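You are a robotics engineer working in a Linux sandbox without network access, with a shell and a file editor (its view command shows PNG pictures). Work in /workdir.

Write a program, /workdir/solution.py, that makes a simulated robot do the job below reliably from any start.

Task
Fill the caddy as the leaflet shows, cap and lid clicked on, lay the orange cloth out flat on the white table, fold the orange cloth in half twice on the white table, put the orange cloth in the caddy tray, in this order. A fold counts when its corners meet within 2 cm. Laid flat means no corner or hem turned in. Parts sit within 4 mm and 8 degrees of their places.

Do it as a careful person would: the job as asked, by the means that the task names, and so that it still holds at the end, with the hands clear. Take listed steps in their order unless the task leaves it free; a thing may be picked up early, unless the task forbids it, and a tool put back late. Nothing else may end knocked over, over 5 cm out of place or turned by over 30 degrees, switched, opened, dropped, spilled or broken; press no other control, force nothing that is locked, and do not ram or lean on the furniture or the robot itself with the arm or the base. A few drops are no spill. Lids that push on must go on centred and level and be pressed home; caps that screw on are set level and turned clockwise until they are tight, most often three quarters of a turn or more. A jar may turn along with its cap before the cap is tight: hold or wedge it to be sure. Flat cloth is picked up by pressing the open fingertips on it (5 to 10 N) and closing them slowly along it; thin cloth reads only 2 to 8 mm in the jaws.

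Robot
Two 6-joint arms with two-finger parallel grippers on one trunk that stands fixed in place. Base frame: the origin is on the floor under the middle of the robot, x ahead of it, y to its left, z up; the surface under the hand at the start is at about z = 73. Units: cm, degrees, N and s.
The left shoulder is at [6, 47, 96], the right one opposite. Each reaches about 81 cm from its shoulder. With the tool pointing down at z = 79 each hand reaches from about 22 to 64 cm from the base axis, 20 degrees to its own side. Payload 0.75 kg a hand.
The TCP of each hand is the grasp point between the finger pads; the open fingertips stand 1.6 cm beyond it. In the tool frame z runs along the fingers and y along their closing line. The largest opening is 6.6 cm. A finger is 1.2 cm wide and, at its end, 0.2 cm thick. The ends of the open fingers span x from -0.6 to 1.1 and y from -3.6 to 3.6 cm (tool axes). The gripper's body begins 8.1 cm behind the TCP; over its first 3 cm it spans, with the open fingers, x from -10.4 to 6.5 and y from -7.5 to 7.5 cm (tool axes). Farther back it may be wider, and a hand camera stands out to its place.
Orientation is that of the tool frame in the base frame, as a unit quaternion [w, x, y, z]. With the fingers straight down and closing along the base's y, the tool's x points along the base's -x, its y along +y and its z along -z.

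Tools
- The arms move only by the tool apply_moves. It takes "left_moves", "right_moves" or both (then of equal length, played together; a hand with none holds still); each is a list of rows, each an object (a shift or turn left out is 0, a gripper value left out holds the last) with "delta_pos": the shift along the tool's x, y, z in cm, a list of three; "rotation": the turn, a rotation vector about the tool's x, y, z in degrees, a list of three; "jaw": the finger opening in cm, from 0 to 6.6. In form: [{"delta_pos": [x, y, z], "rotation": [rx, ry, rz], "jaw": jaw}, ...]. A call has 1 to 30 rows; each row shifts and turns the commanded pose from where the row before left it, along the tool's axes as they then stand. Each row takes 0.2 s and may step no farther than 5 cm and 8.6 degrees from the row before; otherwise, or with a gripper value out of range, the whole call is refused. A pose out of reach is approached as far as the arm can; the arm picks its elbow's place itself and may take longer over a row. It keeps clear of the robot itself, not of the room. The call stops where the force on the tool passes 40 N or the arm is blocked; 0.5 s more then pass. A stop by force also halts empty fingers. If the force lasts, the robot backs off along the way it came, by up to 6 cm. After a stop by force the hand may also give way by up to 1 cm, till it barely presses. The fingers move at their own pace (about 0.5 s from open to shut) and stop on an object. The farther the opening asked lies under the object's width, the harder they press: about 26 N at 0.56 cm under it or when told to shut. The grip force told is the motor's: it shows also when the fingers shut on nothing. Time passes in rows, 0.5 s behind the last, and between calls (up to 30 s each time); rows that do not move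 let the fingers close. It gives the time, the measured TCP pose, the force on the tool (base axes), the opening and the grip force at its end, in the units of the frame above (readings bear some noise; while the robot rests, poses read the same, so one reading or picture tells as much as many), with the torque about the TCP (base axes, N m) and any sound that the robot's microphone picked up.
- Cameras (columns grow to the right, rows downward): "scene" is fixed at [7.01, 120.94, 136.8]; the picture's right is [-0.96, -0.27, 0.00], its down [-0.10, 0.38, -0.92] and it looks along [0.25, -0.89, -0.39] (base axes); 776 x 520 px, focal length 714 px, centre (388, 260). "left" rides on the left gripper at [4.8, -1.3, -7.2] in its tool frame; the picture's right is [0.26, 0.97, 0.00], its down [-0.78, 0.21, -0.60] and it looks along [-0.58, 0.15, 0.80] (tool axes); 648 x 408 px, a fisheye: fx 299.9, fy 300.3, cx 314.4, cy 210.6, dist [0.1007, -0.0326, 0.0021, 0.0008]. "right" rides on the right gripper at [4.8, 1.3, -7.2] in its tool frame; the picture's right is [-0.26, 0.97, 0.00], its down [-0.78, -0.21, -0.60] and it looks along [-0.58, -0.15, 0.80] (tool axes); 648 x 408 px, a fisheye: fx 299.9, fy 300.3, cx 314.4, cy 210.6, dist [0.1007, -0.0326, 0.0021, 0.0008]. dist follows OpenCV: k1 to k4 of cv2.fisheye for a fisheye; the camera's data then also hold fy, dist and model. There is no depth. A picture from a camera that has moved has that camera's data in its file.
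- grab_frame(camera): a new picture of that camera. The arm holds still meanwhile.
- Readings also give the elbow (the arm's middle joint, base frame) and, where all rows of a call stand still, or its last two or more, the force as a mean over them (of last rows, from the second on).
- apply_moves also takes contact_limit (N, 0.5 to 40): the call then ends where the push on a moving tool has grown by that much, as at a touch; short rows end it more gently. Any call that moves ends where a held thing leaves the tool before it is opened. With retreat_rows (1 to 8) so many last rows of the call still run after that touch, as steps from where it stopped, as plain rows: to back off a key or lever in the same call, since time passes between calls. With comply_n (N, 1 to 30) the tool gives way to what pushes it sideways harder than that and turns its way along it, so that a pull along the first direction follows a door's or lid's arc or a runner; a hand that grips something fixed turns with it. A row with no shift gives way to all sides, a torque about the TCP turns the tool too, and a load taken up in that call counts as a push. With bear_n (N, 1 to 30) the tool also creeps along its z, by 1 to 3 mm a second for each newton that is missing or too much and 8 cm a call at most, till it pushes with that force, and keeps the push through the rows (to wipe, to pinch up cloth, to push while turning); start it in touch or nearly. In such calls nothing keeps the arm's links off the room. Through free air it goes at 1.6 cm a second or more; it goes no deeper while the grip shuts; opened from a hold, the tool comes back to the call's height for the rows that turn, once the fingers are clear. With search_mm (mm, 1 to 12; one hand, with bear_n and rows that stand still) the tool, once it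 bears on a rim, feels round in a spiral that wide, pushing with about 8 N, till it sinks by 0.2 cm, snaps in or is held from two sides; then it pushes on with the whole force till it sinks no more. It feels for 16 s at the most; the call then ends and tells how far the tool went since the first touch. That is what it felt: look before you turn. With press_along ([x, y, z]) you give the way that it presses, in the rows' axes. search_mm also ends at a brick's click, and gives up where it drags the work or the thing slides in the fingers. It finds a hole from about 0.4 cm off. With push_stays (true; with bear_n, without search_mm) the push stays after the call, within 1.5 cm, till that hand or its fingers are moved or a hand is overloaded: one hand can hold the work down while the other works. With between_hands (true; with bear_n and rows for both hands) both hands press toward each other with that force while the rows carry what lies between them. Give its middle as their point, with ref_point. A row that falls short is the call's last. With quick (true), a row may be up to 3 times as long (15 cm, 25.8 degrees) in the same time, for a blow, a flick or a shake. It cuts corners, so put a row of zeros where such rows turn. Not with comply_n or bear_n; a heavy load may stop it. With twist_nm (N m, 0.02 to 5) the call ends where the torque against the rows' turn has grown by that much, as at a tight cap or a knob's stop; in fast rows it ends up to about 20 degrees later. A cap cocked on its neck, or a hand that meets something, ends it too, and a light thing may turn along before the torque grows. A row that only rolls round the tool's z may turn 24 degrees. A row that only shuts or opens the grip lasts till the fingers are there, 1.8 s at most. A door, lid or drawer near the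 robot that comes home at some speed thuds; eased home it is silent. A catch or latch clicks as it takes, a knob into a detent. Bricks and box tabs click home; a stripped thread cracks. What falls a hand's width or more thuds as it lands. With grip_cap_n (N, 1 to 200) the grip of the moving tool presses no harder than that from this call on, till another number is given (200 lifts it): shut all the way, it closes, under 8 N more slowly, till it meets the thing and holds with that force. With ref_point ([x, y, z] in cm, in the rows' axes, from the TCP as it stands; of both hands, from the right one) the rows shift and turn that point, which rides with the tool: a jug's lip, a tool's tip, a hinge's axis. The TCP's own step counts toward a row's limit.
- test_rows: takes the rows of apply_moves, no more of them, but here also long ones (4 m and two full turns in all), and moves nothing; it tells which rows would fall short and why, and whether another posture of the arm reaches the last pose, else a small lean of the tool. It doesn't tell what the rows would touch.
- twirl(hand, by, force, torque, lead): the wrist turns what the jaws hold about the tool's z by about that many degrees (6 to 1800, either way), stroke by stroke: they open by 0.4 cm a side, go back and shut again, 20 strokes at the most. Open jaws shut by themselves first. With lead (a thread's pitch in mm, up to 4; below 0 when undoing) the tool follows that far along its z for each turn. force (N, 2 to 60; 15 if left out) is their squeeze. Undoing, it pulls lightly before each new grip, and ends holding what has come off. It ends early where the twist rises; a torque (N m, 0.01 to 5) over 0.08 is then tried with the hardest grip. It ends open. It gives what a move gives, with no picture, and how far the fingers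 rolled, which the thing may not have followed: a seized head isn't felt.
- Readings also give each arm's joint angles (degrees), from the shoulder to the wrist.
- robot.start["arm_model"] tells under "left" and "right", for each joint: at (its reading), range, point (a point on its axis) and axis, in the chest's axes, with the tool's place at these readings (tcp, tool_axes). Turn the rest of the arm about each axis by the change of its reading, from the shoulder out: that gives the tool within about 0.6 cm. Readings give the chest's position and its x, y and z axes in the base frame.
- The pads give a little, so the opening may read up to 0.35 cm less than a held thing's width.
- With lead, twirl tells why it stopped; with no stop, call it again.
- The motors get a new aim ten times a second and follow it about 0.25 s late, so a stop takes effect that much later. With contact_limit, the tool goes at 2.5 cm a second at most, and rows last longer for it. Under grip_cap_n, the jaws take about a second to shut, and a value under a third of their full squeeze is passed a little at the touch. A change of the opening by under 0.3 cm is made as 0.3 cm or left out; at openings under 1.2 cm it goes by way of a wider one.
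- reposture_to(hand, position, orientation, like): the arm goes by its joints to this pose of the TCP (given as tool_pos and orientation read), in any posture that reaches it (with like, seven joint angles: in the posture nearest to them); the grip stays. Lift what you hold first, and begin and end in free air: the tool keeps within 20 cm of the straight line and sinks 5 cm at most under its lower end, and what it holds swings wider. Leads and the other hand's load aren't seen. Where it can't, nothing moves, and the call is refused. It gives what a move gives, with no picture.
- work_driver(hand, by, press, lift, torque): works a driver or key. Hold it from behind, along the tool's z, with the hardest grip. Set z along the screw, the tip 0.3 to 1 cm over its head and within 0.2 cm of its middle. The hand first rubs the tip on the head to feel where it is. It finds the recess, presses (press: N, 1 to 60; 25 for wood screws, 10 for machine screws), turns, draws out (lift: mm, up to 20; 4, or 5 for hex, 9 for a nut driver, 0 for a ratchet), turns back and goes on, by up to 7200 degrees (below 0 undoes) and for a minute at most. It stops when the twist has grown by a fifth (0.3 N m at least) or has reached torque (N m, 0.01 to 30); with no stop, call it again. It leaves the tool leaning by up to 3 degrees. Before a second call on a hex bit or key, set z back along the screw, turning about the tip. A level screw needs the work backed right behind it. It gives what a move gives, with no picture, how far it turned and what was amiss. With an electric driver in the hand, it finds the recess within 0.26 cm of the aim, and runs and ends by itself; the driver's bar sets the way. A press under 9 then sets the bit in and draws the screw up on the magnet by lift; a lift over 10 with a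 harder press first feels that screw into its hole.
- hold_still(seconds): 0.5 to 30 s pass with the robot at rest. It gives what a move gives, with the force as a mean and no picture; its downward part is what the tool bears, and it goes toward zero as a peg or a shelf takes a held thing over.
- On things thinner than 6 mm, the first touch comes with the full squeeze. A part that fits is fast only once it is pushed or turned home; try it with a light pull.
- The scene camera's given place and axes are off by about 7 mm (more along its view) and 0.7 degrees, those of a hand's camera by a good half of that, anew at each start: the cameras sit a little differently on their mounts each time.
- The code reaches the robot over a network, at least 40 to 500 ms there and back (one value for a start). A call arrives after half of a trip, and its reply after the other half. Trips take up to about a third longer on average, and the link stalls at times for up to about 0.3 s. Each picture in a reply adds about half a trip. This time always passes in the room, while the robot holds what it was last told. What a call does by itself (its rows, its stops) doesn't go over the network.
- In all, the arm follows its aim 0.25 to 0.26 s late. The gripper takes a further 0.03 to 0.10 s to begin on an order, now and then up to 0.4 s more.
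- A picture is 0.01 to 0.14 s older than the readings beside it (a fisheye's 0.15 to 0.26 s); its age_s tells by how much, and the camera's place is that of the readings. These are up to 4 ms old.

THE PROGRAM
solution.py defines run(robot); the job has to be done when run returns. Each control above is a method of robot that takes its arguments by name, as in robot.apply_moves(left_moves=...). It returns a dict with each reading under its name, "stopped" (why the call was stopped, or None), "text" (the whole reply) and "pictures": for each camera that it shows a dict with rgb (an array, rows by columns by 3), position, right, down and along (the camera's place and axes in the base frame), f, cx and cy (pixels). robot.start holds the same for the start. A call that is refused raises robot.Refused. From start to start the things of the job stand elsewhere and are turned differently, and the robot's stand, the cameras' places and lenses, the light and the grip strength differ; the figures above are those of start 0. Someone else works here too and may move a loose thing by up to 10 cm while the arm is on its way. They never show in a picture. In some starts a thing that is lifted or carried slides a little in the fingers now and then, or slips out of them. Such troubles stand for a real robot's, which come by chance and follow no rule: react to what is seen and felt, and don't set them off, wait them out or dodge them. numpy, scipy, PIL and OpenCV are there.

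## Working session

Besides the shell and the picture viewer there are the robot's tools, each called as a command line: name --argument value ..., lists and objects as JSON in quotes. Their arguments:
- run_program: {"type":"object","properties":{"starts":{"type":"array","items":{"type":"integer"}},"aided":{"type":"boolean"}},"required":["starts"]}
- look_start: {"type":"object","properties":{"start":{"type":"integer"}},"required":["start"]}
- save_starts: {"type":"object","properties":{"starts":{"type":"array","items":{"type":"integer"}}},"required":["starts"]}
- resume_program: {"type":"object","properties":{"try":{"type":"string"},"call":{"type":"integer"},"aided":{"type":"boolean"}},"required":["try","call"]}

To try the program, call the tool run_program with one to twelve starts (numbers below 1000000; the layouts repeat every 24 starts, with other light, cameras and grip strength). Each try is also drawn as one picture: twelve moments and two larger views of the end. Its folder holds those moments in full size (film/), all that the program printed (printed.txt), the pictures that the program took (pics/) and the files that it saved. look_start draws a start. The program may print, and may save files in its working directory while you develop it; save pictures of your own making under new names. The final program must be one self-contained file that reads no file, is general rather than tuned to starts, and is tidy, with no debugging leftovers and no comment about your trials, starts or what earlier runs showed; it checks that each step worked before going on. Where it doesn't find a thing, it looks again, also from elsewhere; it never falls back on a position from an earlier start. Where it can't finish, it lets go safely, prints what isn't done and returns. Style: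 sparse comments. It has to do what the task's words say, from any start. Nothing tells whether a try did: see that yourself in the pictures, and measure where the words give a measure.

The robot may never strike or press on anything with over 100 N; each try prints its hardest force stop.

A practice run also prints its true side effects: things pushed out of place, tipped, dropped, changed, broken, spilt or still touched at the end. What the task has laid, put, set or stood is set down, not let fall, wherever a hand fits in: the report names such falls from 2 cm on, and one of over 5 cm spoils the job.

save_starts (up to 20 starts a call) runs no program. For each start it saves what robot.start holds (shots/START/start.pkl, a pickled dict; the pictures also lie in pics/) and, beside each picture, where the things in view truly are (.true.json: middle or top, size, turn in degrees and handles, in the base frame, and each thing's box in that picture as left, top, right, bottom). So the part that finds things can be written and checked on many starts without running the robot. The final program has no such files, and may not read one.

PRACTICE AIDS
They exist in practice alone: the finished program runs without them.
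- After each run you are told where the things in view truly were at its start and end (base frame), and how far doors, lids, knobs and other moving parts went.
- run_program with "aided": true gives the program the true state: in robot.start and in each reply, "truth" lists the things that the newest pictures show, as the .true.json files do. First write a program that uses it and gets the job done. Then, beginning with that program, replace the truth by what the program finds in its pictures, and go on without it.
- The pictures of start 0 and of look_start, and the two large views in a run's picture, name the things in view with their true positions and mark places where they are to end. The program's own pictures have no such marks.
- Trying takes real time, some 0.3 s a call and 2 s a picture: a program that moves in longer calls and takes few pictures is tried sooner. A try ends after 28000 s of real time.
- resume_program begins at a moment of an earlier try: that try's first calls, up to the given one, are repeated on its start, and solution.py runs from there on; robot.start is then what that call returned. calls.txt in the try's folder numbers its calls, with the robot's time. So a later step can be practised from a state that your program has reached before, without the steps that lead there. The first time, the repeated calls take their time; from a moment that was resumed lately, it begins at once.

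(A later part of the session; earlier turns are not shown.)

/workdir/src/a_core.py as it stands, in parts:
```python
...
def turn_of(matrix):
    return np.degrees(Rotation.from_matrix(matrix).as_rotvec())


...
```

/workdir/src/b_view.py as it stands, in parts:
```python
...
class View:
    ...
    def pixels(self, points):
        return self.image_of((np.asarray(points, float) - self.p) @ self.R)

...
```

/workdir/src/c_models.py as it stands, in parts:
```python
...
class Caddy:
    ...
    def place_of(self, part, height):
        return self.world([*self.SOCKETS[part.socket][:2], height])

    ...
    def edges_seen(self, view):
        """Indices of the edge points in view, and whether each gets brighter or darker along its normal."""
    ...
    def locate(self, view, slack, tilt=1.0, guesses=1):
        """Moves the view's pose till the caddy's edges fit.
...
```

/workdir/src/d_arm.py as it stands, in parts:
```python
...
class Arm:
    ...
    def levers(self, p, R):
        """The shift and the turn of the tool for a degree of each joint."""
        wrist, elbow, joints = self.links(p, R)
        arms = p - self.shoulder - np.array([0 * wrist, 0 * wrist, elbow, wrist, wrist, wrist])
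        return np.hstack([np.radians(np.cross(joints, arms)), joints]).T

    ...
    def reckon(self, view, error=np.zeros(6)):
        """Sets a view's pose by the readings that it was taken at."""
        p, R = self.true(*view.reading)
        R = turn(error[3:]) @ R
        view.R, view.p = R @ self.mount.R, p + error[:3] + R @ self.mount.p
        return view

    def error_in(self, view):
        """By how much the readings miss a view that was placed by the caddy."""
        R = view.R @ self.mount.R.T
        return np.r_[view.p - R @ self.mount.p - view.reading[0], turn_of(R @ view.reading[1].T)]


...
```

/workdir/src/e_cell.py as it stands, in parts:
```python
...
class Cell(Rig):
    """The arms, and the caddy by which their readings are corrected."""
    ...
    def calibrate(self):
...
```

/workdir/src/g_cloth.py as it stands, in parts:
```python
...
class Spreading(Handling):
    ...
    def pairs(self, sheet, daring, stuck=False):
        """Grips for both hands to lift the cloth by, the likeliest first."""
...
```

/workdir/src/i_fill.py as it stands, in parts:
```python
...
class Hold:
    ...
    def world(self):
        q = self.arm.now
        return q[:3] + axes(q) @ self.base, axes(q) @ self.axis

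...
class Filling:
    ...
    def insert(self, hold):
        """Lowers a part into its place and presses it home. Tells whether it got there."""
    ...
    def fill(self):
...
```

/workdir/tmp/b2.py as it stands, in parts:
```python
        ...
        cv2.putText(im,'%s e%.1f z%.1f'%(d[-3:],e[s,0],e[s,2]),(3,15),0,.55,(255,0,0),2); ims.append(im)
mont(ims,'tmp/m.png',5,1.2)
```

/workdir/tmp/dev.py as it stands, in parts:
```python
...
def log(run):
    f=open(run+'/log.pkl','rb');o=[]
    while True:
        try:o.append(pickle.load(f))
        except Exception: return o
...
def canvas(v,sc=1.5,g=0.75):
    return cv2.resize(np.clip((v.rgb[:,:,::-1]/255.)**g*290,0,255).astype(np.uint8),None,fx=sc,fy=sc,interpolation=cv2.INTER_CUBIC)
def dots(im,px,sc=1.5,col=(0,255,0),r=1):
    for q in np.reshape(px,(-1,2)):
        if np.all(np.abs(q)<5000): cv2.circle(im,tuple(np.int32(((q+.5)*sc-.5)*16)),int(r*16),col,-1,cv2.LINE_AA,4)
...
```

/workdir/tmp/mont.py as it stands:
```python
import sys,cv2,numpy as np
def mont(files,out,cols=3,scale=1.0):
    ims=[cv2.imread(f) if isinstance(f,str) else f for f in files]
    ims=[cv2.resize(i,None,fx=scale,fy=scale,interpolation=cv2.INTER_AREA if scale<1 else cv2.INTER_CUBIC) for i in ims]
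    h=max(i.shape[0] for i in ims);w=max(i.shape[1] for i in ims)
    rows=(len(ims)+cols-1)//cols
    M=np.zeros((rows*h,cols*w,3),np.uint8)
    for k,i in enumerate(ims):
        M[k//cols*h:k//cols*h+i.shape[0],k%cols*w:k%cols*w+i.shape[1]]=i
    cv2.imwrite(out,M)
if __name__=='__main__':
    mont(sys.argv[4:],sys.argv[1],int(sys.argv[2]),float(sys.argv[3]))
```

```bash
cd /workdir && cat src/c_models.py | sed -n 1,215p
```

```text
# ---------------------------------------------------------------- the hand as its camera sees it

PAD = vec(0.33, 0.0, 1.66)
BLADE = [(0.83, 0, 1.66), (0.83, 0.22, 1.66), (-0.16, 0, 1.66), (-0.16, 0.22, 1.66), (1.48, 1.55, -1.5),
         (-1.81, 0.46, -3), (2.06, 2.72, -4.3), (2.06, 0.8, -4.3), (-3, 0.9, -6.4), (0, 0.9, -7), (0, 3, -7)]
KNUCKLE = [(x, y, z) for y in (0.6, 2.9) for x, z in
           ((2.1, -4.3), (2.6, -4.4), (2.9, -4.75), (3.0, -5.2), (2.9, -5.6), (2.1, -8), (1, -7.5), (1.3, -4.8))]


class Mount:
    """Where a hand's camera sits in the tool frame, measured on the fingers in its picture."""

    def __init__(self, side):
        s = 1 if side == 'left' else -1
        self.told_p = vec(4.84, -1.27 * s, -7.25)
        self.told_R = turn([0, 0, -14.94 * s]) @ np.array([[0, -0.8013, -0.5982], [1, 0, 0], [0, -0.5982, 0.8013]])
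        self.told_R = Rotation.from_matrix(self.told_R).as_matrix()
        self.p, self.R, self.share = self.told_p, self.told_R, 0.6

    def measure(self, view, gap):
        pairs, signs = [], []
        for s in (-1, 1):
            a, a2, b, _, d, c = (np.array(BLADE[:6]) + [0, gap / 2, 0]) * [1, s, 1]
            for piece in (segment(a, b, 0.1)[1:-1], segment(b, c, 0.25)[1:], segment(d, a2, 0.18)[:-1]):
                pairs.append(piece)
                signs += [-s] * len(piece)
        pairs, signs = np.concatenate(pairs), np.array(signs)

        def place(x):
            return view.image_of((pairs - self.told_p - x[:3]) @ (turn(x[3:]) @ self.told_R))

        def contrast(x):
            q = place(x)
            n = 3 * normals_of(q) * signs[:, None]
            return np.clip(sample(shade, q[:, 0] + n) - sample(shade, q[:, 0] - n), -0.2, 0.8).mean()

        shade, span = np.log(view.grey + 8), np.arange(-1.0, 1.01, 0.1)
        first = max((vec(dx, dy, dz, 0, 0, 0) for dx in span for dy in span for dz in (-0.5, 0, 0.5)), key=contrast)
        x, share, _ = fit_edges(view.grey, lambda x: (signs, place), first, (np.zeros(6), [0.3] * 6), (8, 5, 3, 2), 8)
        if share > self.share:
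            self.p, self.R, self.share = self.told_p + x[:3], turn(x[3:]) @ self.told_R, share

    def fingers(self, view, gap):
        mask = np.zeros(view.grey.shape, np.uint8)
        for s in (-1, 1):
            for body in (BLADE, KNUCKLE):
                corners = (np.array(body) + [0, gap / 2, 0]) * [1, s, 1]
                points = (corners[:, None] + corners[None]).reshape(-1, 3) / 2
                cv2.fillConvexPoly(mask, cv2.convexHull(np.int32(view.image_of((points - self.p) @ self.R))), 1)
        return cv2.dilate(mask, np.ones((7, 7), np.uint8)) > 0


# ---------------------------------------------------------------- the caddy (origin: under the tray's middle)

FAR = 24


class Caddy:
    HALF, WALL, HEIGHT, FLOOR, END = 9.43, 0.45, 2.17, 0.5, 15.18
    SOCKETS = {'tin': (12.28, -5.8, 2.23, 2.67, 1.7), 'brush': (12.28, 0.0, 0.68, 1.12, 3.6),
               'spray': (12.28, 5.97, 1.62, 2.05, 3.6)}

    def __init__(self, xy=(0, 0), yaw=0.0):
        self.origin, self.R = at(xy, TABLE), turn([0, 0, yaw])
        h, i = self.HALF, self.HALF - self.WALL
        self.boxes = [((-h, -h, 0), (h, h, self.FLOOR), 0.36), ((h, -h, 0), (self.END, h, self.FLOOR), 0.3)]
        for lo, hi in (((-h, -h), (-i, h)), ((i, -h), (h, h)), ((-h, -h), (h, -i)), ((-h, i), (h, h))):
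            self.boxes.append(((*lo, 0), (*hi, self.HEIGHT), 0.42))
        pieces = []
        for half in (h, i):
            corners = [(-half, -half), (half, -half), (half, half), (-half, half)]
            pieces += [segment(at(corners[k - 1], self.HEIGHT), at(corners[k], self.HEIGHT), 0.45) for k in range(4)]
        plate = [(h, -h), (self.END, -h), (self.END, h), (h, h)]
        pieces += [segment(at(plate[k], self.FLOOR), at(plate[k + 1], self.FLOOR), 0.45) for k in range(3)]
        foot = [(self.END, h), (-h, h), (-h, -h), (self.END, -h)]
        pieces += [segment(at(foot[k], 0.02), at(foot[k + 1], 0.02), 0.45) for k in range(3)]
        for x, y, inner, outer, top in self.SOCKETS.values():
            pieces += [arc(vec(x, y, top), r, n=int(16 + 12 * r)) for r in (inner, outer)]
        self.pairs = np.concatenate(pieces)

    @property
    def yaw(self):
        return heading(self.R[:, 0])

    def world(self, points):
        return self.origin + np.asarray(points, float) @ self.R.T

    def local(self, points):
        return (np.asarray(points, float) - self.origin) @ self.R

    def place_of(self, part, height):
        return self.world([*self.SOCKETS[part.socket][:2], height])

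    def cast(self, eye, rays):
        """Range and rough brightness of what each ray meets."""
        far, shade = np.full(len(rays), 1e3), np.ones(len(rays))

        def meet(t, valid, value):
            nearer = valid & (t > 0) & (t < far)
            far[nearer] = t[nearer]
            shade[nearer] = np.broadcast_to(value, t.shape)[nearer]

        rays = np.where(np.abs(rays) < 1e-9, 1e-9, rays)
        for lo, hi, top_shade in self.boxes:
            a, b = (np.array(lo) - eye) / rays, (np.array(hi) - eye) / rays
            enter = np.minimum(a, b)
            meet(enter.max(1), enter.max(1) < np.maximum(a, b).min(1), np.where(enter.argmax(1) == 2, top_shade, 0.2))
        for x, y, inner, outer, top in self.SOCKETS.values():
            o, d = eye[:2] - (x, y), rays[:, :2]
            t = (top - eye[2]) / rays[:, 2]
            r = np.linalg.norm(o + d * t[:, None], axis=1)
            meet(t, (r > inner) & (r < outer), 0.42)
            dd, od = (d * d).sum(1), d @ o
            for radius, sign in ((outer, -1), (inner, 1)):
                root = od ** 2 - dd * (o @ o - radius ** 2)
                t = (-od + sign * np.sqrt(np.abs(root))) / dd
                z = eye[2] + t * rays[:, 2]
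                meet(t, (root > 0) & (z > 0) & (z < top), 0.2)
        return far, shade

    def edges_seen(self, view):
        """Indices of the edge points in view, and whether each gets brighter or darker along its normal."""
        q = view.pixels(self.world(self.pairs))
        eye, n = self.local(view.p), normals_of(q)
        to_points = self.pairs[:, 0] - eye
        reach = np.linalg.norm(to_points, axis=1)
        shown = (self.cast(eye, to_points / reach[:, None])[0] > reach - 0.15) & view.sees(q[:, 0])
        before, after = (self.cast(eye, view.rays(q[:, 0] + s * n) @ self.R)[1] for s in (-1.0, 1.0))
        keep = np.flatnonzero(shown & (np.abs(after - before) > np.where(reach < FAR, 0.1, 0.4)))
        return keep, np.sign(after - before)[keep]

    def locate(self, view, slack, tilt=1.0, guesses=1):
        """Moves the view's pose till the caddy's edges fit.

        Gives the share of the edge points that fit, and their number.
        """
        R0, p0, pivot = view.R, view.p, view.reading[0]
        points = self.world(self.pairs)

        def placed(x):
            E = turn(x[3:])
            return E @ R0, pivot + E @ (p0 - pivot) + x[:3]

        def image(x, keep):
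            R, p = placed(x)
            return view.image_of((points[keep] - p) @ R)

        def edges(x):
            view.R, view.p = placed(x)
            keep, signs = self.edges_seen(view)
            return signs, lambda x: image(x, keep)

        keep, signs = (a[::2] for a in self.edges_seen(view))
        if len(keep) < 20:
            return 0.0, 0
        shade = np.log(view.grey + 10)
        slopes = np.dstack([np.clip(cv2.Sobel(shade, -1, *d) / 4, -0.15, 0.15) for d in ((1, 0), (0, 1))])
        slopes = cv2.GaussianBlur(slopes * view.clear[..., None], (0, 0), 0.8)
        span = np.arange(-slack, slack + 0.01, max(0.08, slack / 16))
        shifts = np.stack(np.meshgrid(span, span), -1).reshape(-1, 2)
        tips = [(0, 0)] + [tuple(tilt * toward(a)) for a in range(0, 360, 60) if guesses > 1]
        starts = []
        for tip in tips:
            for dz in np.linspace(-0.5, 0.5, 3) * slack:
                for spin in np.linspace(-2, 2, 3 if tilt < 2 else 5) * tilt:
                    x = vec(0, 0, dz, *tip, spin)
                    q = image(x, keep)
                    drift = np.stack([(image(x + 0.1 * e, keep) - q)[:, 0] / 0.1 for e in np.eye(6)[:2]])
                    met = sample(slopes, q[:, 0] + np.tensordot(shifts, drift, 1), cv2.INTER_NEAREST)
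                    score = (met * (normals_of(q) * signs[:, None])).sum((1, 2))
                    starts.append((score.max(), x + np.r_[shifts[score.argmax()], 0, 0, 0, 0]))
        starts = [x for _, x in sorted(starts, key=lambda s: -s[0])[:guesses + 1]] + [np.zeros(6)]
        spread, root = vec(slack, slack, 0.6 * slack, tilt, tilt, tilt), np.sqrt(view.grey)
        fits = [fit_edges(root, edges, x, (np.zeros(6), spread), (7, 5, 4, 3, 2, 2), 0.15) for x in starts]
        x, share, count = max(fits, key=lambda fit: fit[2] - 2.5 * norm(fit[0] / spread) ** 2)
        view.R, view.p = placed(x)
        return share, count

    def seen_in(self, view, slack, tilt, guesses=1):
        """The caddy where a view shows it, or None if it is not near its place."""
        R, p, seen = view.R, view.p, Caddy(self.origin, self.yaw)
        share, count = seen.locate(view, slack, tilt, guesses)
        E = R @ view.R.T
        seen.origin, seen.R, seen.share, seen.count = p + E @ (seen.origin - view.p), E @ seen.R, share, count
        view.R, view.p = R, p
        return seen if share > 0.45 and count > 50 else None

    @classmethod
    def guess(cls, view):
        """The dark oblong on the light table that looks most like the caddy."""
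        cell = 0.5
        grid = np.stack(np.meshgrid(np.arange(15, 85, cell), np.arange(-75, 60, cell), indexing='ij'), -1)
        px = view.pixels(np.dstack([grid, np.full(grid.shape[:2], TABLE + 1.5)]))
        dark = np.where(sample(view.hsv[..., 2], px) < 0.52, 1.0, -1.0) * view.sees(px)
        offsets = np.stack(np.meshgrid(*[np.arange(-22, 22.1, cell)] * 2, indexing='ij'), -1)
        middle, best = vec((cls.END - cls.HALF) / 2, 0), (-1e9, None)
        for yaw in range(-40, 41, 8):
            spin = turn([0, 0, yaw])[:2, :2]
            outside = (np.abs(offsets @ spin - middle) - vec((cls.END + cls.HALF) / 2, cls.HALF)).max(-1)
            score = cv2.filter2D(dark, -1, (outside < 0) - 2.0 * ((outside > 0.5) & (outside < 3)),
                                 borderType=cv2.BORDER_CONSTANT)
            if score.max() > best[0]:
                best = (score.max(), (grid.reshape(-1, 2)[score.argmax()], yaw))
        return cls(*best[1])


# ---------------------------------------------------------------- the round parts

def frame_along(axis):
    side = unit(np.cross(vec(0.1, 1, 0), axis))
    return np.column_stack([side, np.cross(axis, side), axis])
```

```bash
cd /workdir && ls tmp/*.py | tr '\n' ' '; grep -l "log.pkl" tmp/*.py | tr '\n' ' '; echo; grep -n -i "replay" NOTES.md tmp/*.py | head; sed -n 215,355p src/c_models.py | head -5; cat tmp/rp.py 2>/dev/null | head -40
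```

```text
tmp/a1.py tmp/a2.py tmp/a3.py tmp/a4.py tmp/a5.py tmp/a6.py tmp/a7.py tmp/b1.py tmp/b2.py tmp/b3.py tmp/b4.py tmp/ba0.py tmp/c1.py tmp/c2.py tmp/cache.py tmp/cal.py tmp/col.py tmp/d_arm_old.py tmp/dev.py tmp/drift.py tmp/e.py tmp/e1.py tmp/e16.py tmp/e17.py tmp/e18.py tmp/e19.py tmp/e2.py tmp/e20.py tmp/e3.py tmp/e4.py tmp/e5.py tmp/e6.py tmp/e7.py tmp/ed.py tmp/em.py tmp/f1.py tmp/f2.py tmp/f3.py tmp/f4.py tmp/fake.py tmp/fh.py tmp/fing.py tmp/fp.py tmp/fq.py tmp/fr.py tmp/geo.py tmp/hs.py tmp/jc.py tmp/jv.py tmp/lay.py tmp/mc.py tmp/mk2.py tmp/mk3.py tmp/mm.py tmp/mn.py tmp/mock.py tmp/mont.py tmp/mr.py tmp/ov.py tmp/p1.py tmp/p2.py tmp/pe.py tmp/pf.py tmp/pit.py tmp/prof.py tmp/q1.py tmp/q2.py tmp/reach.py tmp/rej.py tmp/rg.py tmp/room.py tmp/rv.py tmp/sh.py tmp/sl.py tmp/sm.py tmp/st.py tmp/st1.py tmp/summ.py tmp/sv.py tmp/t1.py tmp/tim.py tmp/tr.py tmp/tr2.py tmp/tune.py tmp/tune2.py tmp/vp.py tmp/dev.py tmp/st.py tmp/tr.py tmp/tr2.py 
tmp/b1.py:4:    R=Replay(d); L=R.notes
tmp/b2.py:5:    R=Replay(d); L=R.notes
tmp/b3.py:4:    R=Replay(d); L=R.notes
tmp/b4.py:5:    R=Replay(d); L=R.notes
tmp/cache.py:4:    c,V=replay(f'runs/030_start{s}'); keep=[]
tmp/prof.py:4:    c,V=replay(f'runs/030_start{s}')
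tmp/room.py:3:    c,V=replay('runs/030_start%d'%s,14)
tmp/rv.py:8:class Replay:

class Part:
    """A round part, known by its coloured bands: (colour, radius, from, to, coloured on top too)."""

    def __init__(self, name, radius, height, grip, bands, socket, entry, seat, foot=0.0, hidden=0.0):
```

```bash
cd /workdir && cat tmp/dev.py | head -60; cat tmp/rv.py | head -50; cat tmp/room.py | head -8
```

```text
import sys,glob,json,pickle,os
sys.path.insert(0,'/workdir/tmp')
from mont import mont
for _f in sorted(glob.glob('/workdir/src/[a-z]_*.py')): exec(compile(open(_f).read(),_f,'exec'))
np.set_printoptions(precision=2,suppress=True,linewidth=170)
def pic(run,n,cam):
    c=json.load(open(f'{run}/pics/{n:03d}_{cam}.json')); c['rgb']=cv2.imread(f'{run}/pics/{n:03d}_{cam}.png')[:,:,::-1]; return c
def log(run):
    f=open(run+'/log.pkl','rb');o=[]
    while True:
        try:o.append(pickle.load(f))
        except Exception: return o
def shots(run,cam=None):
    """(n,cam,picture,last readings,truth) for each picture of a run"""
    files=sorted(glob.glob(run+'/pics/*.png'),key=lambda f:int(os.path.basename(f).split('_')[0]));o=[];last=None
    js=[(f,json.load(open(f[:-3]+'json'))) for f in files]; k=0
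    for e in log(run):
        r=e[3]
        if 'left_tool_pos' in r: last=r
        for c,p in (r.get('pictures') or {}).items():
            m=[i for i,(f,j) in enumerate(js) if f.endswith(c+'.png') and np.allclose(j['position'],p['position']) and j['age_s']==p['age_s']]
            if not m: continue
            f=js.pop(m[0])[0]
            if cam and c!=cam: continue
            o.append((int(os.path.basename(f).split('_')[0]),c,dict(p,rgb=cv2.imread(f)[:,:,::-1]),last,{t['name']:t for t in r.get('truth',[])}))
    return o
def canvas(v,sc=1.5,g=0.75):
    return cv2.resize(np.clip((v.rgb[:,:,::-1]/255.)**g*290,0,255).astype(np.uint8),None,fx=sc,fy=sc,interpolation=cv2.INTER_CUBIC)
def dots(im,px,sc=1.5,col=(0,255,0),r=1):
    for q in np.reshape(px,(-1,2)):
        if np.all(np.abs(q)<5000): cv2.circle(im,tuple(np.int32(((q+.5)*sc-.5)*16)),int(r*16),col,-1,cv2.LINE_AA,4)
def gn(res,x,its=3,c=1.0,nrob=None):
    x=np.array(x,float)
    for _ in range(its):
        r=res(x);J=np.column_stack([(res(x+1e-4*e)-r)/1e-4 for e in np.eye(len(x))]);d=np.zeros(len(x))
        for _ in range(6):
            m=r+J@d;w=1/(1+(m/c)**2)
            if nrob is not None:w[nrob:]=1
            H=J.T@(w[:,None]*J);d=-np.linalg.solve(H,J.T@(w*r))
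        x=x+d
    return x,res(x),np.sqrt(np.diag(np.linalg.inv(H)))
def views_of(run, cams=('left','right'), aided_cal=True):
    """views of a run with the calibration redone from the true caddy"""
    class R0: pass
    L=log(run); rb=R0(); rb.start=L[0][3]; rig=Rig(rb); out=[]; done=set()
    for n,cam,p,r,T in shots(run):
        if cam not in cams: continue
        arm=getattr(rig,cam); arm.read(r); v=arm.placed(View(p)); v.n=n; v.cam=cam; v.T=T
        if cam not in done and 'caddy tray' in T and (cam=='right' or n>0):
            t=T['caddy tray']; cad=Caddy(t['top'][:2],t['yaw']+90); b=v.R,v.p
            if cad.locate(v,v.tool_p,1.0,3.5,8)[0]>0.45: arm.correct(v); arm.shift*=0; done.add(cam)
            else: v.R,v.p=b
        out.append(v)
    return out
def plan_pic(v,x=(18,72),y=(-35,45),cell=0.2):
    g=np.stack(np.meshgrid(np.arange(x[1],x[0],-cell),np.arange(y[1],y[0],-cell),indexing='ij'),-1)
    px=v.pixels(np.dstack([g,np.full(g.shape[:2],73.2)]))
    im=sample(v.rgb/v.white*210,px)*(0.3+0.7*v.sees(px))[...,None]
    return np.ascontiguousarray(np.clip(im,0,255).astype(np.uint8)[:,:,::-1]), lambda p:np.stack([(y[1]-np.asarray(p)[...,1])/cell,(x[1]-np.asarray(p)[...,0])/cell],-1)
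def resumed_views(run, state):
import sys; sys.path.insert(0,'/workdir/tmp')
from dev import *
import re
note=lambda *a:None
def C(l):
    v=re.findall(r'\[([^\]]*)\]',l.split('|')[-1]) if '|' in l else []
    return np.array([list(map(float,x.split())) for x in v]) if len(v)==4 else None
class Replay:
    def __init__(s,d):
        s.d=d; s.L=log(d); s.G=[e for e in s.L if e[1]=='grab_frame']
        files=sorted([f for f in glob.glob(d+'/pics/*.png') if not os.path.basename(f).startswith('000')],key=lambda f:int(os.path.basename(f).split('_')[0]))
        s.files=dict(zip([e[0] for e in s.G],files[len(files)-len(s.G):])); s.notes=open(d+'/notes.txt').read().split('\n')
        s.states=sorted(int(f[-7:-4]) for f in glob.glob(d+'/state*.pkl'))
    def view(s,n):
        st=pickle.load(open('%s/state%03d.pkl'%(s.d,max([k for k in s.states if k<=n] or s.states[:1])),'rb'))
        e=next(e for e in s.L if e[0]==n); side=e[2]['camera']
        r=[e[3] for e in s.L if e[0]<=n and 'left_tool_pos' in e[3]][-1]
        a=object.__new__(Arm); vars(a).update(st['arms'][side]); a.mount=object.__new__(Mount); vars(a.mount).update(st['mounts'][side]); a.read(r)
        return a,a.placed(View(dict(e[3]['pictures'][side],rgb=cv2.imread(s.files[n])[:,:,::-1])))
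def plan(v,c,half=(12,12),level=73.3,cell=0.08):
    g=np.stack(np.meshgrid(np.arange(c[0]+half[0],c[0]-half[0],-cell),np.arange(c[1]+half[1],c[1]-half[1],-cell),indexing='ij'),-1)
    im=sample(v.rgb/v.white*215,v.pixels(np.dstack([g,np.full(g.shape[:2],level)])))
    return np.ascontiguousarray(np.clip(im,0,255)[:,:,::-1].astype(np.uint8)),lambda p:(int(round((c[1]+half[1]-p[1])/cell)),int(round((c[0]+half[0]-p[0])/cell)))
from rv import *
for s in (3,4,21,17,9,10,6,8,13,36):
    c,V=replay('runs/030_start%d'%s,14)
    r=c.free_table(c.views+V[:4]); T=V[3].T
    print(s,np.round(r,1),'true front',T['white table']['top'][0]-32,'leaf',T['leaflet']['centre'][0]-9.6 if 'leaflet' in T else None,'shirt',T['green t-shirt']['centre'][1]-10.5 if 'green t-shirt' in T else None)
    print((c.room_note[:60]*100).round().astype(int))
for run,st in (('031_start3','state015'),('032_start7','state018')):
    st=pickle.load(open('runs/%s/%s.pkl'%(run,st),'rb')); c.caddy=Caddy(); vars(c.caddy).update(st['caddy'])
```

```bash
cd /workdir && cat > tmp/again.py <<'E'
import sys; sys.path.insert(0,'/workdir/tmp')
from dev import *
class Again:
    class Refused(Exception): pass
    def __init__(s,d):
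        s.L=log(d); s.n=0; s.d=d
        files=sorted([f for f in glob.glob(d+'/pics/*.png') if not os.path.basename(f).startswith('000')],key=lambda f:int(os.path.basename(f).split('_')[0]))
        G=[e for e in s.L if e[1]=='grab_frame']
        s.files=dict(zip([e[0] for e in G],files))
        s.start=dict(s.L[0][3]); s.start['pictures']={c:dict(p,rgb=cv2.imread(f'{d}/pics/000_{c}.png')[:,:,::-1]) for c,p in s.start['pictures'].items()}
    def __getattr__(s,name):
        def call(**kw):
            s.n+=1; e=s.L[s.n]
            if e[1]!=name: raise SystemExit('diverged at %d %s %s'%(s.n,e[1],name))
            r=dict(e[3])
            if name=='grab_frame': r['pictures']={c:dict(p,rgb=cv2.imread(s.files[s.n])[:,:,::-1]) for c,p in r['pictures'].items()}
            return r
        return call
E
cat > tmp/x1.py <<'E'
from again import *
ims=[]
for s in (118,119):
    rb=Again('runs/054_start%d'%s); c=Cell(rb)
    old=c.adjust
    def adj(views,old=old,c=c):
        r=old(views); c.used=views; print(len(views),r,c.fit_note[0],c.fit_note[1][:15].round(1), np.abs(c.fit_note[1][15:]).max().round(2)); return r
    c.adjust=adj
    c.calibrate()
    for v in c.used:
        im=canvas(v,1.0); k,_=c.caddy.edges_seen(v); dots(im,v.pixels(c.caddy.world(c.caddy.pairs[k]))[:,0],1.0,r=0.7); ims.append(im)
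    ims+= [ims[0]*0]*(6-len(c.used))
cv2.imwrite('tmp/m.png',np.vstack([np.hstack(ims[i:i+3]) for i in range(0,6,3)]))
E
cd tmp && cd .. && python tmp/x1.py
```

```text
1 True 0.8173076923076923 [ 45.3 -28.8   6.2   0.    0.    0.    0.    0.    0.    0.   -0.    0.    2.5   4.    0. ] 0.02
2 True 0.8189655172413793 [ 45.6 -27.2   7.8   0.    0.    0.    0.    0.    0.    0.1  -0.    0.2   3.8   2.6   1.7] 0.21
3 True 0.7459807073954984 [ 45.9 -28.6   5.    0.    0.    0.    0.    0.    0.    0.4   0.    0.1   2.5   3.2  -0.6] 0.23
4 True 0.7657992565055762 [ 46.1 -28.5   4.2   0.    0.    0.    0.    0.    0.    0.    0.   -0.1   2.5   2.   -1.1] 0.23
5 True 0.791459781529295 [ 46.3 -29.    3.3  -0.2  -0.3   0.2   2.4  -1.5  -1.2   0.   -0.3  -0.1   2.4   2.   -1.9] 0.23
1 True 0.8246445497630331 [ 45.9 -24.2   3.9   0.    0.    0.    0.    0.    0.    0.   -0.    0.    2.8   1.    0. ] 0.01
2 True 0.7810526315789473 [ 46.2 -23.6   6.3   0.    0.    0.    0.    0.    0.    0.1  -0.    0.2   3.3   0.3   2.2] 0.17
3 True 0.7949921752738655 [ 46.1 -24.3   4.2   0.    0.    0.    0.    0.    0.    0.   -0.    0.4   3.    0.8   0.3] 0.24
4 True 0.795868772782503 [ 46.2 -24.3   3.5   0.    0.    0.    0.    0.    0.   -0.    0.    0.3   2.9   0.5  -0.4] 0.22
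5 True 0.8328416912487709 [ 46.3 -24.5   2.9  -0.   -0.1   0.1   2.1  -0.4   2.6  -0.   -0.1   0.3   2.9   0.5  -0.9] 0.22
```

View /workdir/tmp/m.png

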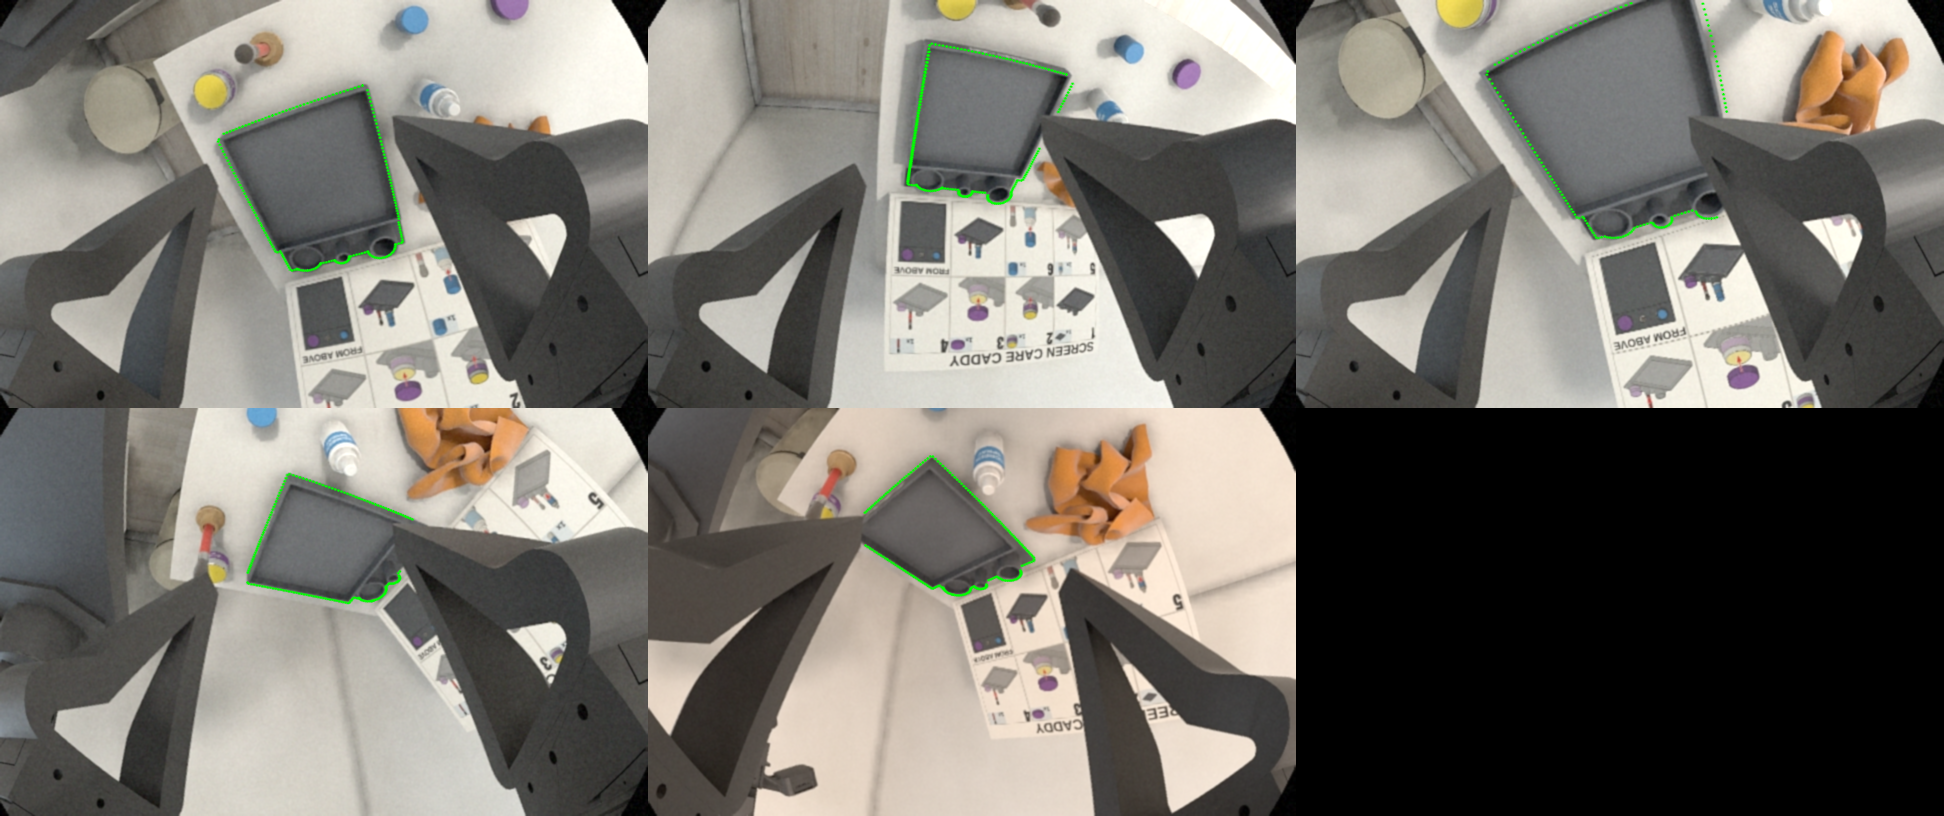

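```bash
cd /workdir && cat > tmp/x1.py <<'E'
from again import *
import time
for s in (118,119,120,124):
    rb=Again('runs/054_start%d'%s); c=Cell(rb)
    old=c.adjust
    def adj(views,old=old,c=c):
        r=old(views); c.used=views; return r
    c.adjust=adj
    c.calibrate(); print(s,round(c.fit_note[0],2),c.fit_note[1][:15].round(1))
    for k in range(3):
        t=time.time(); sh=[]
        for v in c.used:
            sh.append(c.caddy.locate(v.arm.reckon(v), 2, 2.5, 8)[0])
        r=old(c.used); print('   ',np.round(sh,2),r,round(c.fit_note[0],2),c.fit_note[1][:15].round(1), np.abs(c.fit_note[1][15:]).max().round(2), round(time.time()-t,1))
E
python tmp/x1.py; sed -n 60,135p src/b_view.py
```

```text
118 0.79 [ 46.3 -29.    3.3  -0.2  -0.3   0.2   2.4  -1.5  -1.2   0.   -0.3  -0.1   2.4   2.   -1.9]
    [0.8  0.83 0.86 0.95 0.93] True 0.84 [ 46.3 -29.1   3.2  -0.1  -0.3   0.1   2.4  -1.6  -1.3  -0.2  -0.2   0.1   2.4   1.6  -2.2] 0.39 2.2
    [0.8  0.84 0.87 0.96 0.92] True 0.82 [ 46.4 -29.    3.3  -0.1  -0.3   0.1   2.5  -1.6  -1.2  -0.3  -0.2   0.    2.3   1.4  -2. ] 0.33 2.3
    [0.8  0.84 0.88 0.95 0.92] True 0.82 [ 46.4 -29.    3.3  -0.1  -0.3   0.1   2.5  -1.6  -1.2  -0.3  -0.2   0.    2.3   1.4  -2. ] 0.33 2.3
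119 0.83 [ 46.3 -24.5   2.9  -0.   -0.1   0.1   2.1  -0.4   2.6  -0.   -0.1   0.3   2.9   0.5  -0.9]
    [0.75 0.75 0.89 0.93 0.99] True 0.87 [ 46.7 -24.3   3.5   0.    0.    0.1   2.3  -0.4   3.1   0.   -0.    0.4   2.8  -0.2  -0.3] 0.21 2.4
    [0.8  0.75 0.88 0.93 0.99] True 0.87 [ 46.7 -24.2   3.4  -0.    0.1   0.1   2.4  -0.3   3.1  -0.   -0.    0.2   2.7  -0.3  -0.4] 0.22 2.2
    [0.78 0.75 0.88 0.93 0.99] True 0.87 [ 46.7 -24.2   3.4  -0.    0.1   0.1   2.4  -0.3   3.1  -0.   -0.    0.2   2.7  -0.3  -0.3] 0.22 2.2
120 0.89 [ 46.2 -24.9   0.9   0.1   0.3  -0.    1.1  -0.7  -2.9   0.4   0.3   0.7   2.7  -2.8  -4.1]
    [0.86 0.73 0.89 0.99 0.99] True 0.89 [ 46.2 -24.9   0.9   0.1   0.3  -0.    1.1  -0.7  -2.9   0.4   0.3   0.7   2.7  -2.8  -4.1] 0.27 2.3
    [0.86 0.73 0.89 0.99 0.99] True 0.89 [ 46.2 -24.9   0.9   0.1   0.3  -0.    1.1  -0.7  -2.9   0.4   0.3   0.7   2.7  -2.8  -4.1] 0.27 2.3
    [0.86 0.73 0.89 0.99 0.99] True 0.89 [ 46.2 -24.9   0.9   0.1   0.3  -0.    1.1  -0.7  -2.9   0.4   0.3   0.7   2.7  -2.8  -4.1] 0.27 2.3
124 0.87 [ 45.4 -19.8   0.1   0.1  -0.3   0.2   1.1  -3.3  -0.3   0.1  -0.2   0.2  -2.9   0.7   7.4]
    [0.91 0.8  0.96 0.97 0.96] True 0.89 [ 45.8 -19.5   1.    0.   -0.2   0.2   1.5  -3.2   0.6   0.3  -0.3   0.3  -2.9   0.4   8.3] 0.26 2.2
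    [0.91 0.81 0.96 0.97 0.96] True 0.9 [ 45.8 -19.5   1.    0.   -0.2   0.2   1.5  -3.2   0.6   0.3  -0.3   0.3  -2.9   0.4   8.3] 0.26 2.2
    [0.92 0.81 0.95 0.97 0.96] True 0.9 [ 45.8 -19.5   1.    0.   -0.2   0.2   1.5  -3.2   0.6   0.3  -0.3   0.3  -2.9   0.4   8.3] 0.26 2.3
    def on_level(self, pixels, z):
        d = self.rays(pixels)
        return self.p + d * ((z - self.p[2]) / np.minimum(d[..., 2], -1e-3))[..., None]

    def sees(self, pixels):
        return sample(self.clear.view(np.uint8), pixels, cv2.INTER_NEAREST) > 0


def sample(image, pixels, mode=cv2.INTER_LINEAR):
    q = np.asarray(pixels, np.float32)
    flat = q.reshape(-1, 2)
    padded = np.zeros((max(1, -(-len(flat) // 256)) * 256, 2), np.float32)
    padded[:len(flat)] = flat
    out = cv2.remap(image, padded.reshape(-1, 256, 2), None, mode)
    return out.reshape(-1, *image.shape[2:])[:len(flat)].reshape(q.shape[:-1] + image.shape[2:])


def segment(a, b, step):
    """Points along a line, each with a close neighbour that gives its direction."""
    a, b = np.asarray(a, float), np.asarray(b, float)
    n = max(2, int(norm(b - a) / step))
    points = a + np.outer((np.arange(n) + 0.5) / n, b - a)
    return np.stack([points, points + 0.01 * unit(b - a)], 1)


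def arc(centre, radius, start=0.0, end=2 * math.pi, n=48):
    a = (start + (end - start) * (np.arange(n) + 0.5) / n)[:, None] + vec(0, 0.01 * np.sign(end - start))
    return centre + radius * np.stack([np.cos(a), np.sin(a), 0 * a], -1)


def normals_of(pairs):
    t = pairs[:, 1] - pairs[:, 0]
    return np.column_stack([t[:, 1], -t[:, 0]]) / (np.linalg.norm(t, axis=1, keepdims=True) + 1e-12)


def nearest_edges(image, pixels, normals, signs, reach, least):
    """Offset along each normal to the best step of the given sign, and whether there is one."""
    steps = np.arange(-reach - 2, reach + 3)
    profile = sample(image, pixels[:, None] + steps[None, :, None] * normals[:, None])
    slope = (profile[:, 2:] - profile[:, :-2]) * np.reshape(signs, (-1, 1))
    left, mid, right = slope[:, :-2], slope[:, 1:-1], slope[:, 2:]
    steps = steps[2:-2]
    peaks = np.where((mid >= left) & (mid > right) & (mid > least), np.sqrt(np.abs(mid)), 0)
    peaks = peaks * np.exp(-0.5 * (steps / (0.6 * reach + 0.5)) ** 2)
    k, rows = peaks.argmax(1), np.arange(len(pixels))
    a, b, c = left[rows, k], mid[rows, k], right[rows, k]
    return steps[k] + np.clip(0.5 * (c - a) / np.maximum(2 * b - a - c, 1e-6), -0.5, 0.5), peaks[rows, k] > 0


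def fit_edges(image, edges, x, prior, reaches, least):
    """Fits parameters x so that a model's edges lie on the picture's.

    edges(x) gives the signs of the edges in view and a function from parameters to their pixel pairs.
    prior is (mean, spread) of x. Gives x, the share of edge points that fit, and their number.
    """
    x = np.array(x, float)
    mean, spread = (np.asarray(a, float) for a in prior)
    share, count = 0.0, 0
    for reach in reaches:
        signs, place = edges(x)
        if len(signs) < 8:
            return x, 0.0, 0
        pairs = place(x)
        base, normals = pairs[:, 0], normals_of(pairs)
        offset, found = nearest_edges(image, base, normals, signs, reach, least)
        jac = np.column_stack([((place(x + 1e-3 * e)[:, 0] - base) * normals).sum(1) / 1e-3 for e in np.eye(len(x))])
        step, miss = np.zeros(len(x)), offset
        for width in (reach, 0.5 * reach, 0.3 * reach, 0.2 * reach + 0.2):
            w = found / (1 + (miss / width) ** 2) ** 2 / (0.15 * reach + 0.7) ** 2
            step = np.linalg.solve(jac.T @ (w[:, None] * jac) + np.diag(spread ** -2),
                                   jac.T @ (w * offset) + (mean - x) * spread ** -2)
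            miss = offset - jac @ step
        x = x + step
        count = int((found & (np.abs(miss) < 1.2)).sum())
        share = count / len(signs)
    return x, share, count
```

```bash
cd /workdir && cat > tmp/x2.py <<'E'
from again import *
import dev
dev.note=lambda *a:None
rb=Again('runs/054_start118'); c=Cell(rb)
old=c.adjust
def adj(views,old=old,c=c):
    r=old(views); c.used=views; return r
c.adjust=adj
c.calibrate()
print('mounts',[(a.mount.share,(a.mount.p-a.mount.told_p).round(2),turn_of(a.mount.R@a.mount.told_R.T).round(2)) for a in c.arms])
T=Caddy((45.3,-30),0); ims=[]
for v in c.used:
    R,p=v.R,v.p; off=v.arm.offsets.copy(); v.arm.offsets=np.zeros(6); v.arm.reckon(v); v.arm.offsets=off
    print(T.locate(v,1.0,3.5,8), v.arm.error_in(v).round(1), (np.linalg.inv(v.arm.levers(*v.reading))@v.arm.error_in(v)).round(1))
    im=canvas(v,1.0); k,_=T.edges_seen(v); dots(im,v.pixels(T.world(T.pairs[k]))[:,0],1.0,r=0.7); ims.append(im)
    v.R,v.p=R,p
o=Caddy.seen_in
def si(self,view,slack,tilt,guesses=1):
    if rb.n>25:
        for a in ((1.5,.7,1),(2.5,1.5,1),(3,2.5,8)):
            s=o(self,view,*a); print(rb.n,a,s and (round(s.share,2),s.count,s.place_of(c.parts[0],0).round(1),round(s.yaw,1)))
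        if len(ims)<6: ims.append(canvas(view,1.0))
    return o(self,view,slack,tilt,guesses)
Caddy.seen_in=si
try: Filling(c).fill()
except BaseException as e: print(e)
cv2.imwrite('tmp/m.png',np.vstack([np.hstack(ims[i:i+3]) for i in range(0,6,3)]))
E
python tmp/x2.py
```

```text
mounts [(0.8953488372093024, array([-0.72,  0.11,  0.47]), array([-0.14, -0.28,  0.28])), (0.9651162790697675, array([-0.3 ,  0.38, -0.46]), array([-0.19, -0.07, -0.09]))]
(0.8155339805825242, 168) [-0.   0.9  0.4 -1.2  4.4 -5.2] [ 0.1  3.6 -5.   2.   5.6  5. ]
(0.7790697674418605, 201) [-0.9  0.   1.8  2.4  4.5 -4.4] [-1.5  0.4 -4.3  2.6  7.5  3.1]
(0.8711656441717791, 142) [-0.4  0.4  0.3 -0.3  3.7 -5.7] [ 0.3  1.8 -3.1  1.5  5.1  4.9]
(0.949438202247191, 169) [-0.  -0.9  0.  -0.2  3.  -4.7] [-1.7  0.5 -1.4  2.9  3.2  1.8]
(0.9207920792079208, 186) [-0.9 -0.3  0.1 -1.3 -3.3 -2.8] [-1.5 -2.9  5.4  2.2 -5.1  1. ]
32 (1.5, 0.7, 1) None
32 (2.5, 1.5, 1) (0.91, 243, array([ 57.9, -36.3,  72.5]), 3.8)
32 (3, 2.5, 8) (0.92, 245, array([ 57.9, -36.3,  72.5]), 3.8)
34 (1.5, 0.7, 1) None
34 (2.5, 1.5, 1) (0.96, 70, array([ 59.8, -34.3,  71.9]), 3.4)
34 (3, 2.5, 8) (0.96, 70, array([ 59.8, -34.3,  72. ]), 3.6)
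36 (1.5, 0.7, 1) None
36 (2.5, 1.5, 1) (0.92, 216, array([ 57.9, -36.4,  72.5]), 3.8)
36 (3, 2.5, 8) (0.93, 218, array([ 57.9, -36.4,  72.5]), 3.7)
38 (1.5, 0.7, 1) (0.69, 53, array([ 58.9, -35.3,  72.3]), 0.6)
38 (2.5, 1.5, 1) (0.97, 74, array([ 59.7, -34.4,  71.9]), 3.5)
38 (3, 2.5, 8) (0.99, 75, array([ 59.7, -34.4,  72. ]), 3.7)
40 (1.5, 0.7, 1) None
40 (2.5, 1.5, 1) (0.94, 227, array([ 57.9, -36.4,  72.5]), 3.9)
40 (3, 2.5, 8) (0.94, 228, array([ 57.9, -36.4,  72.5]), 3.9)
42 (1.5, 0.7, 1) (0.68, 52, array([ 58.9, -35.3,  72.3]), 0.5)
42 (2.5, 1.5, 1) (0.95, 72, array([ 59.7, -34.4,  71.9]), 3.6)
42 (3, 2.5, 8) (0.95, 72, array([ 59.7, -34.4,  72. ]), 3.6)
the caddy could not be made out
```

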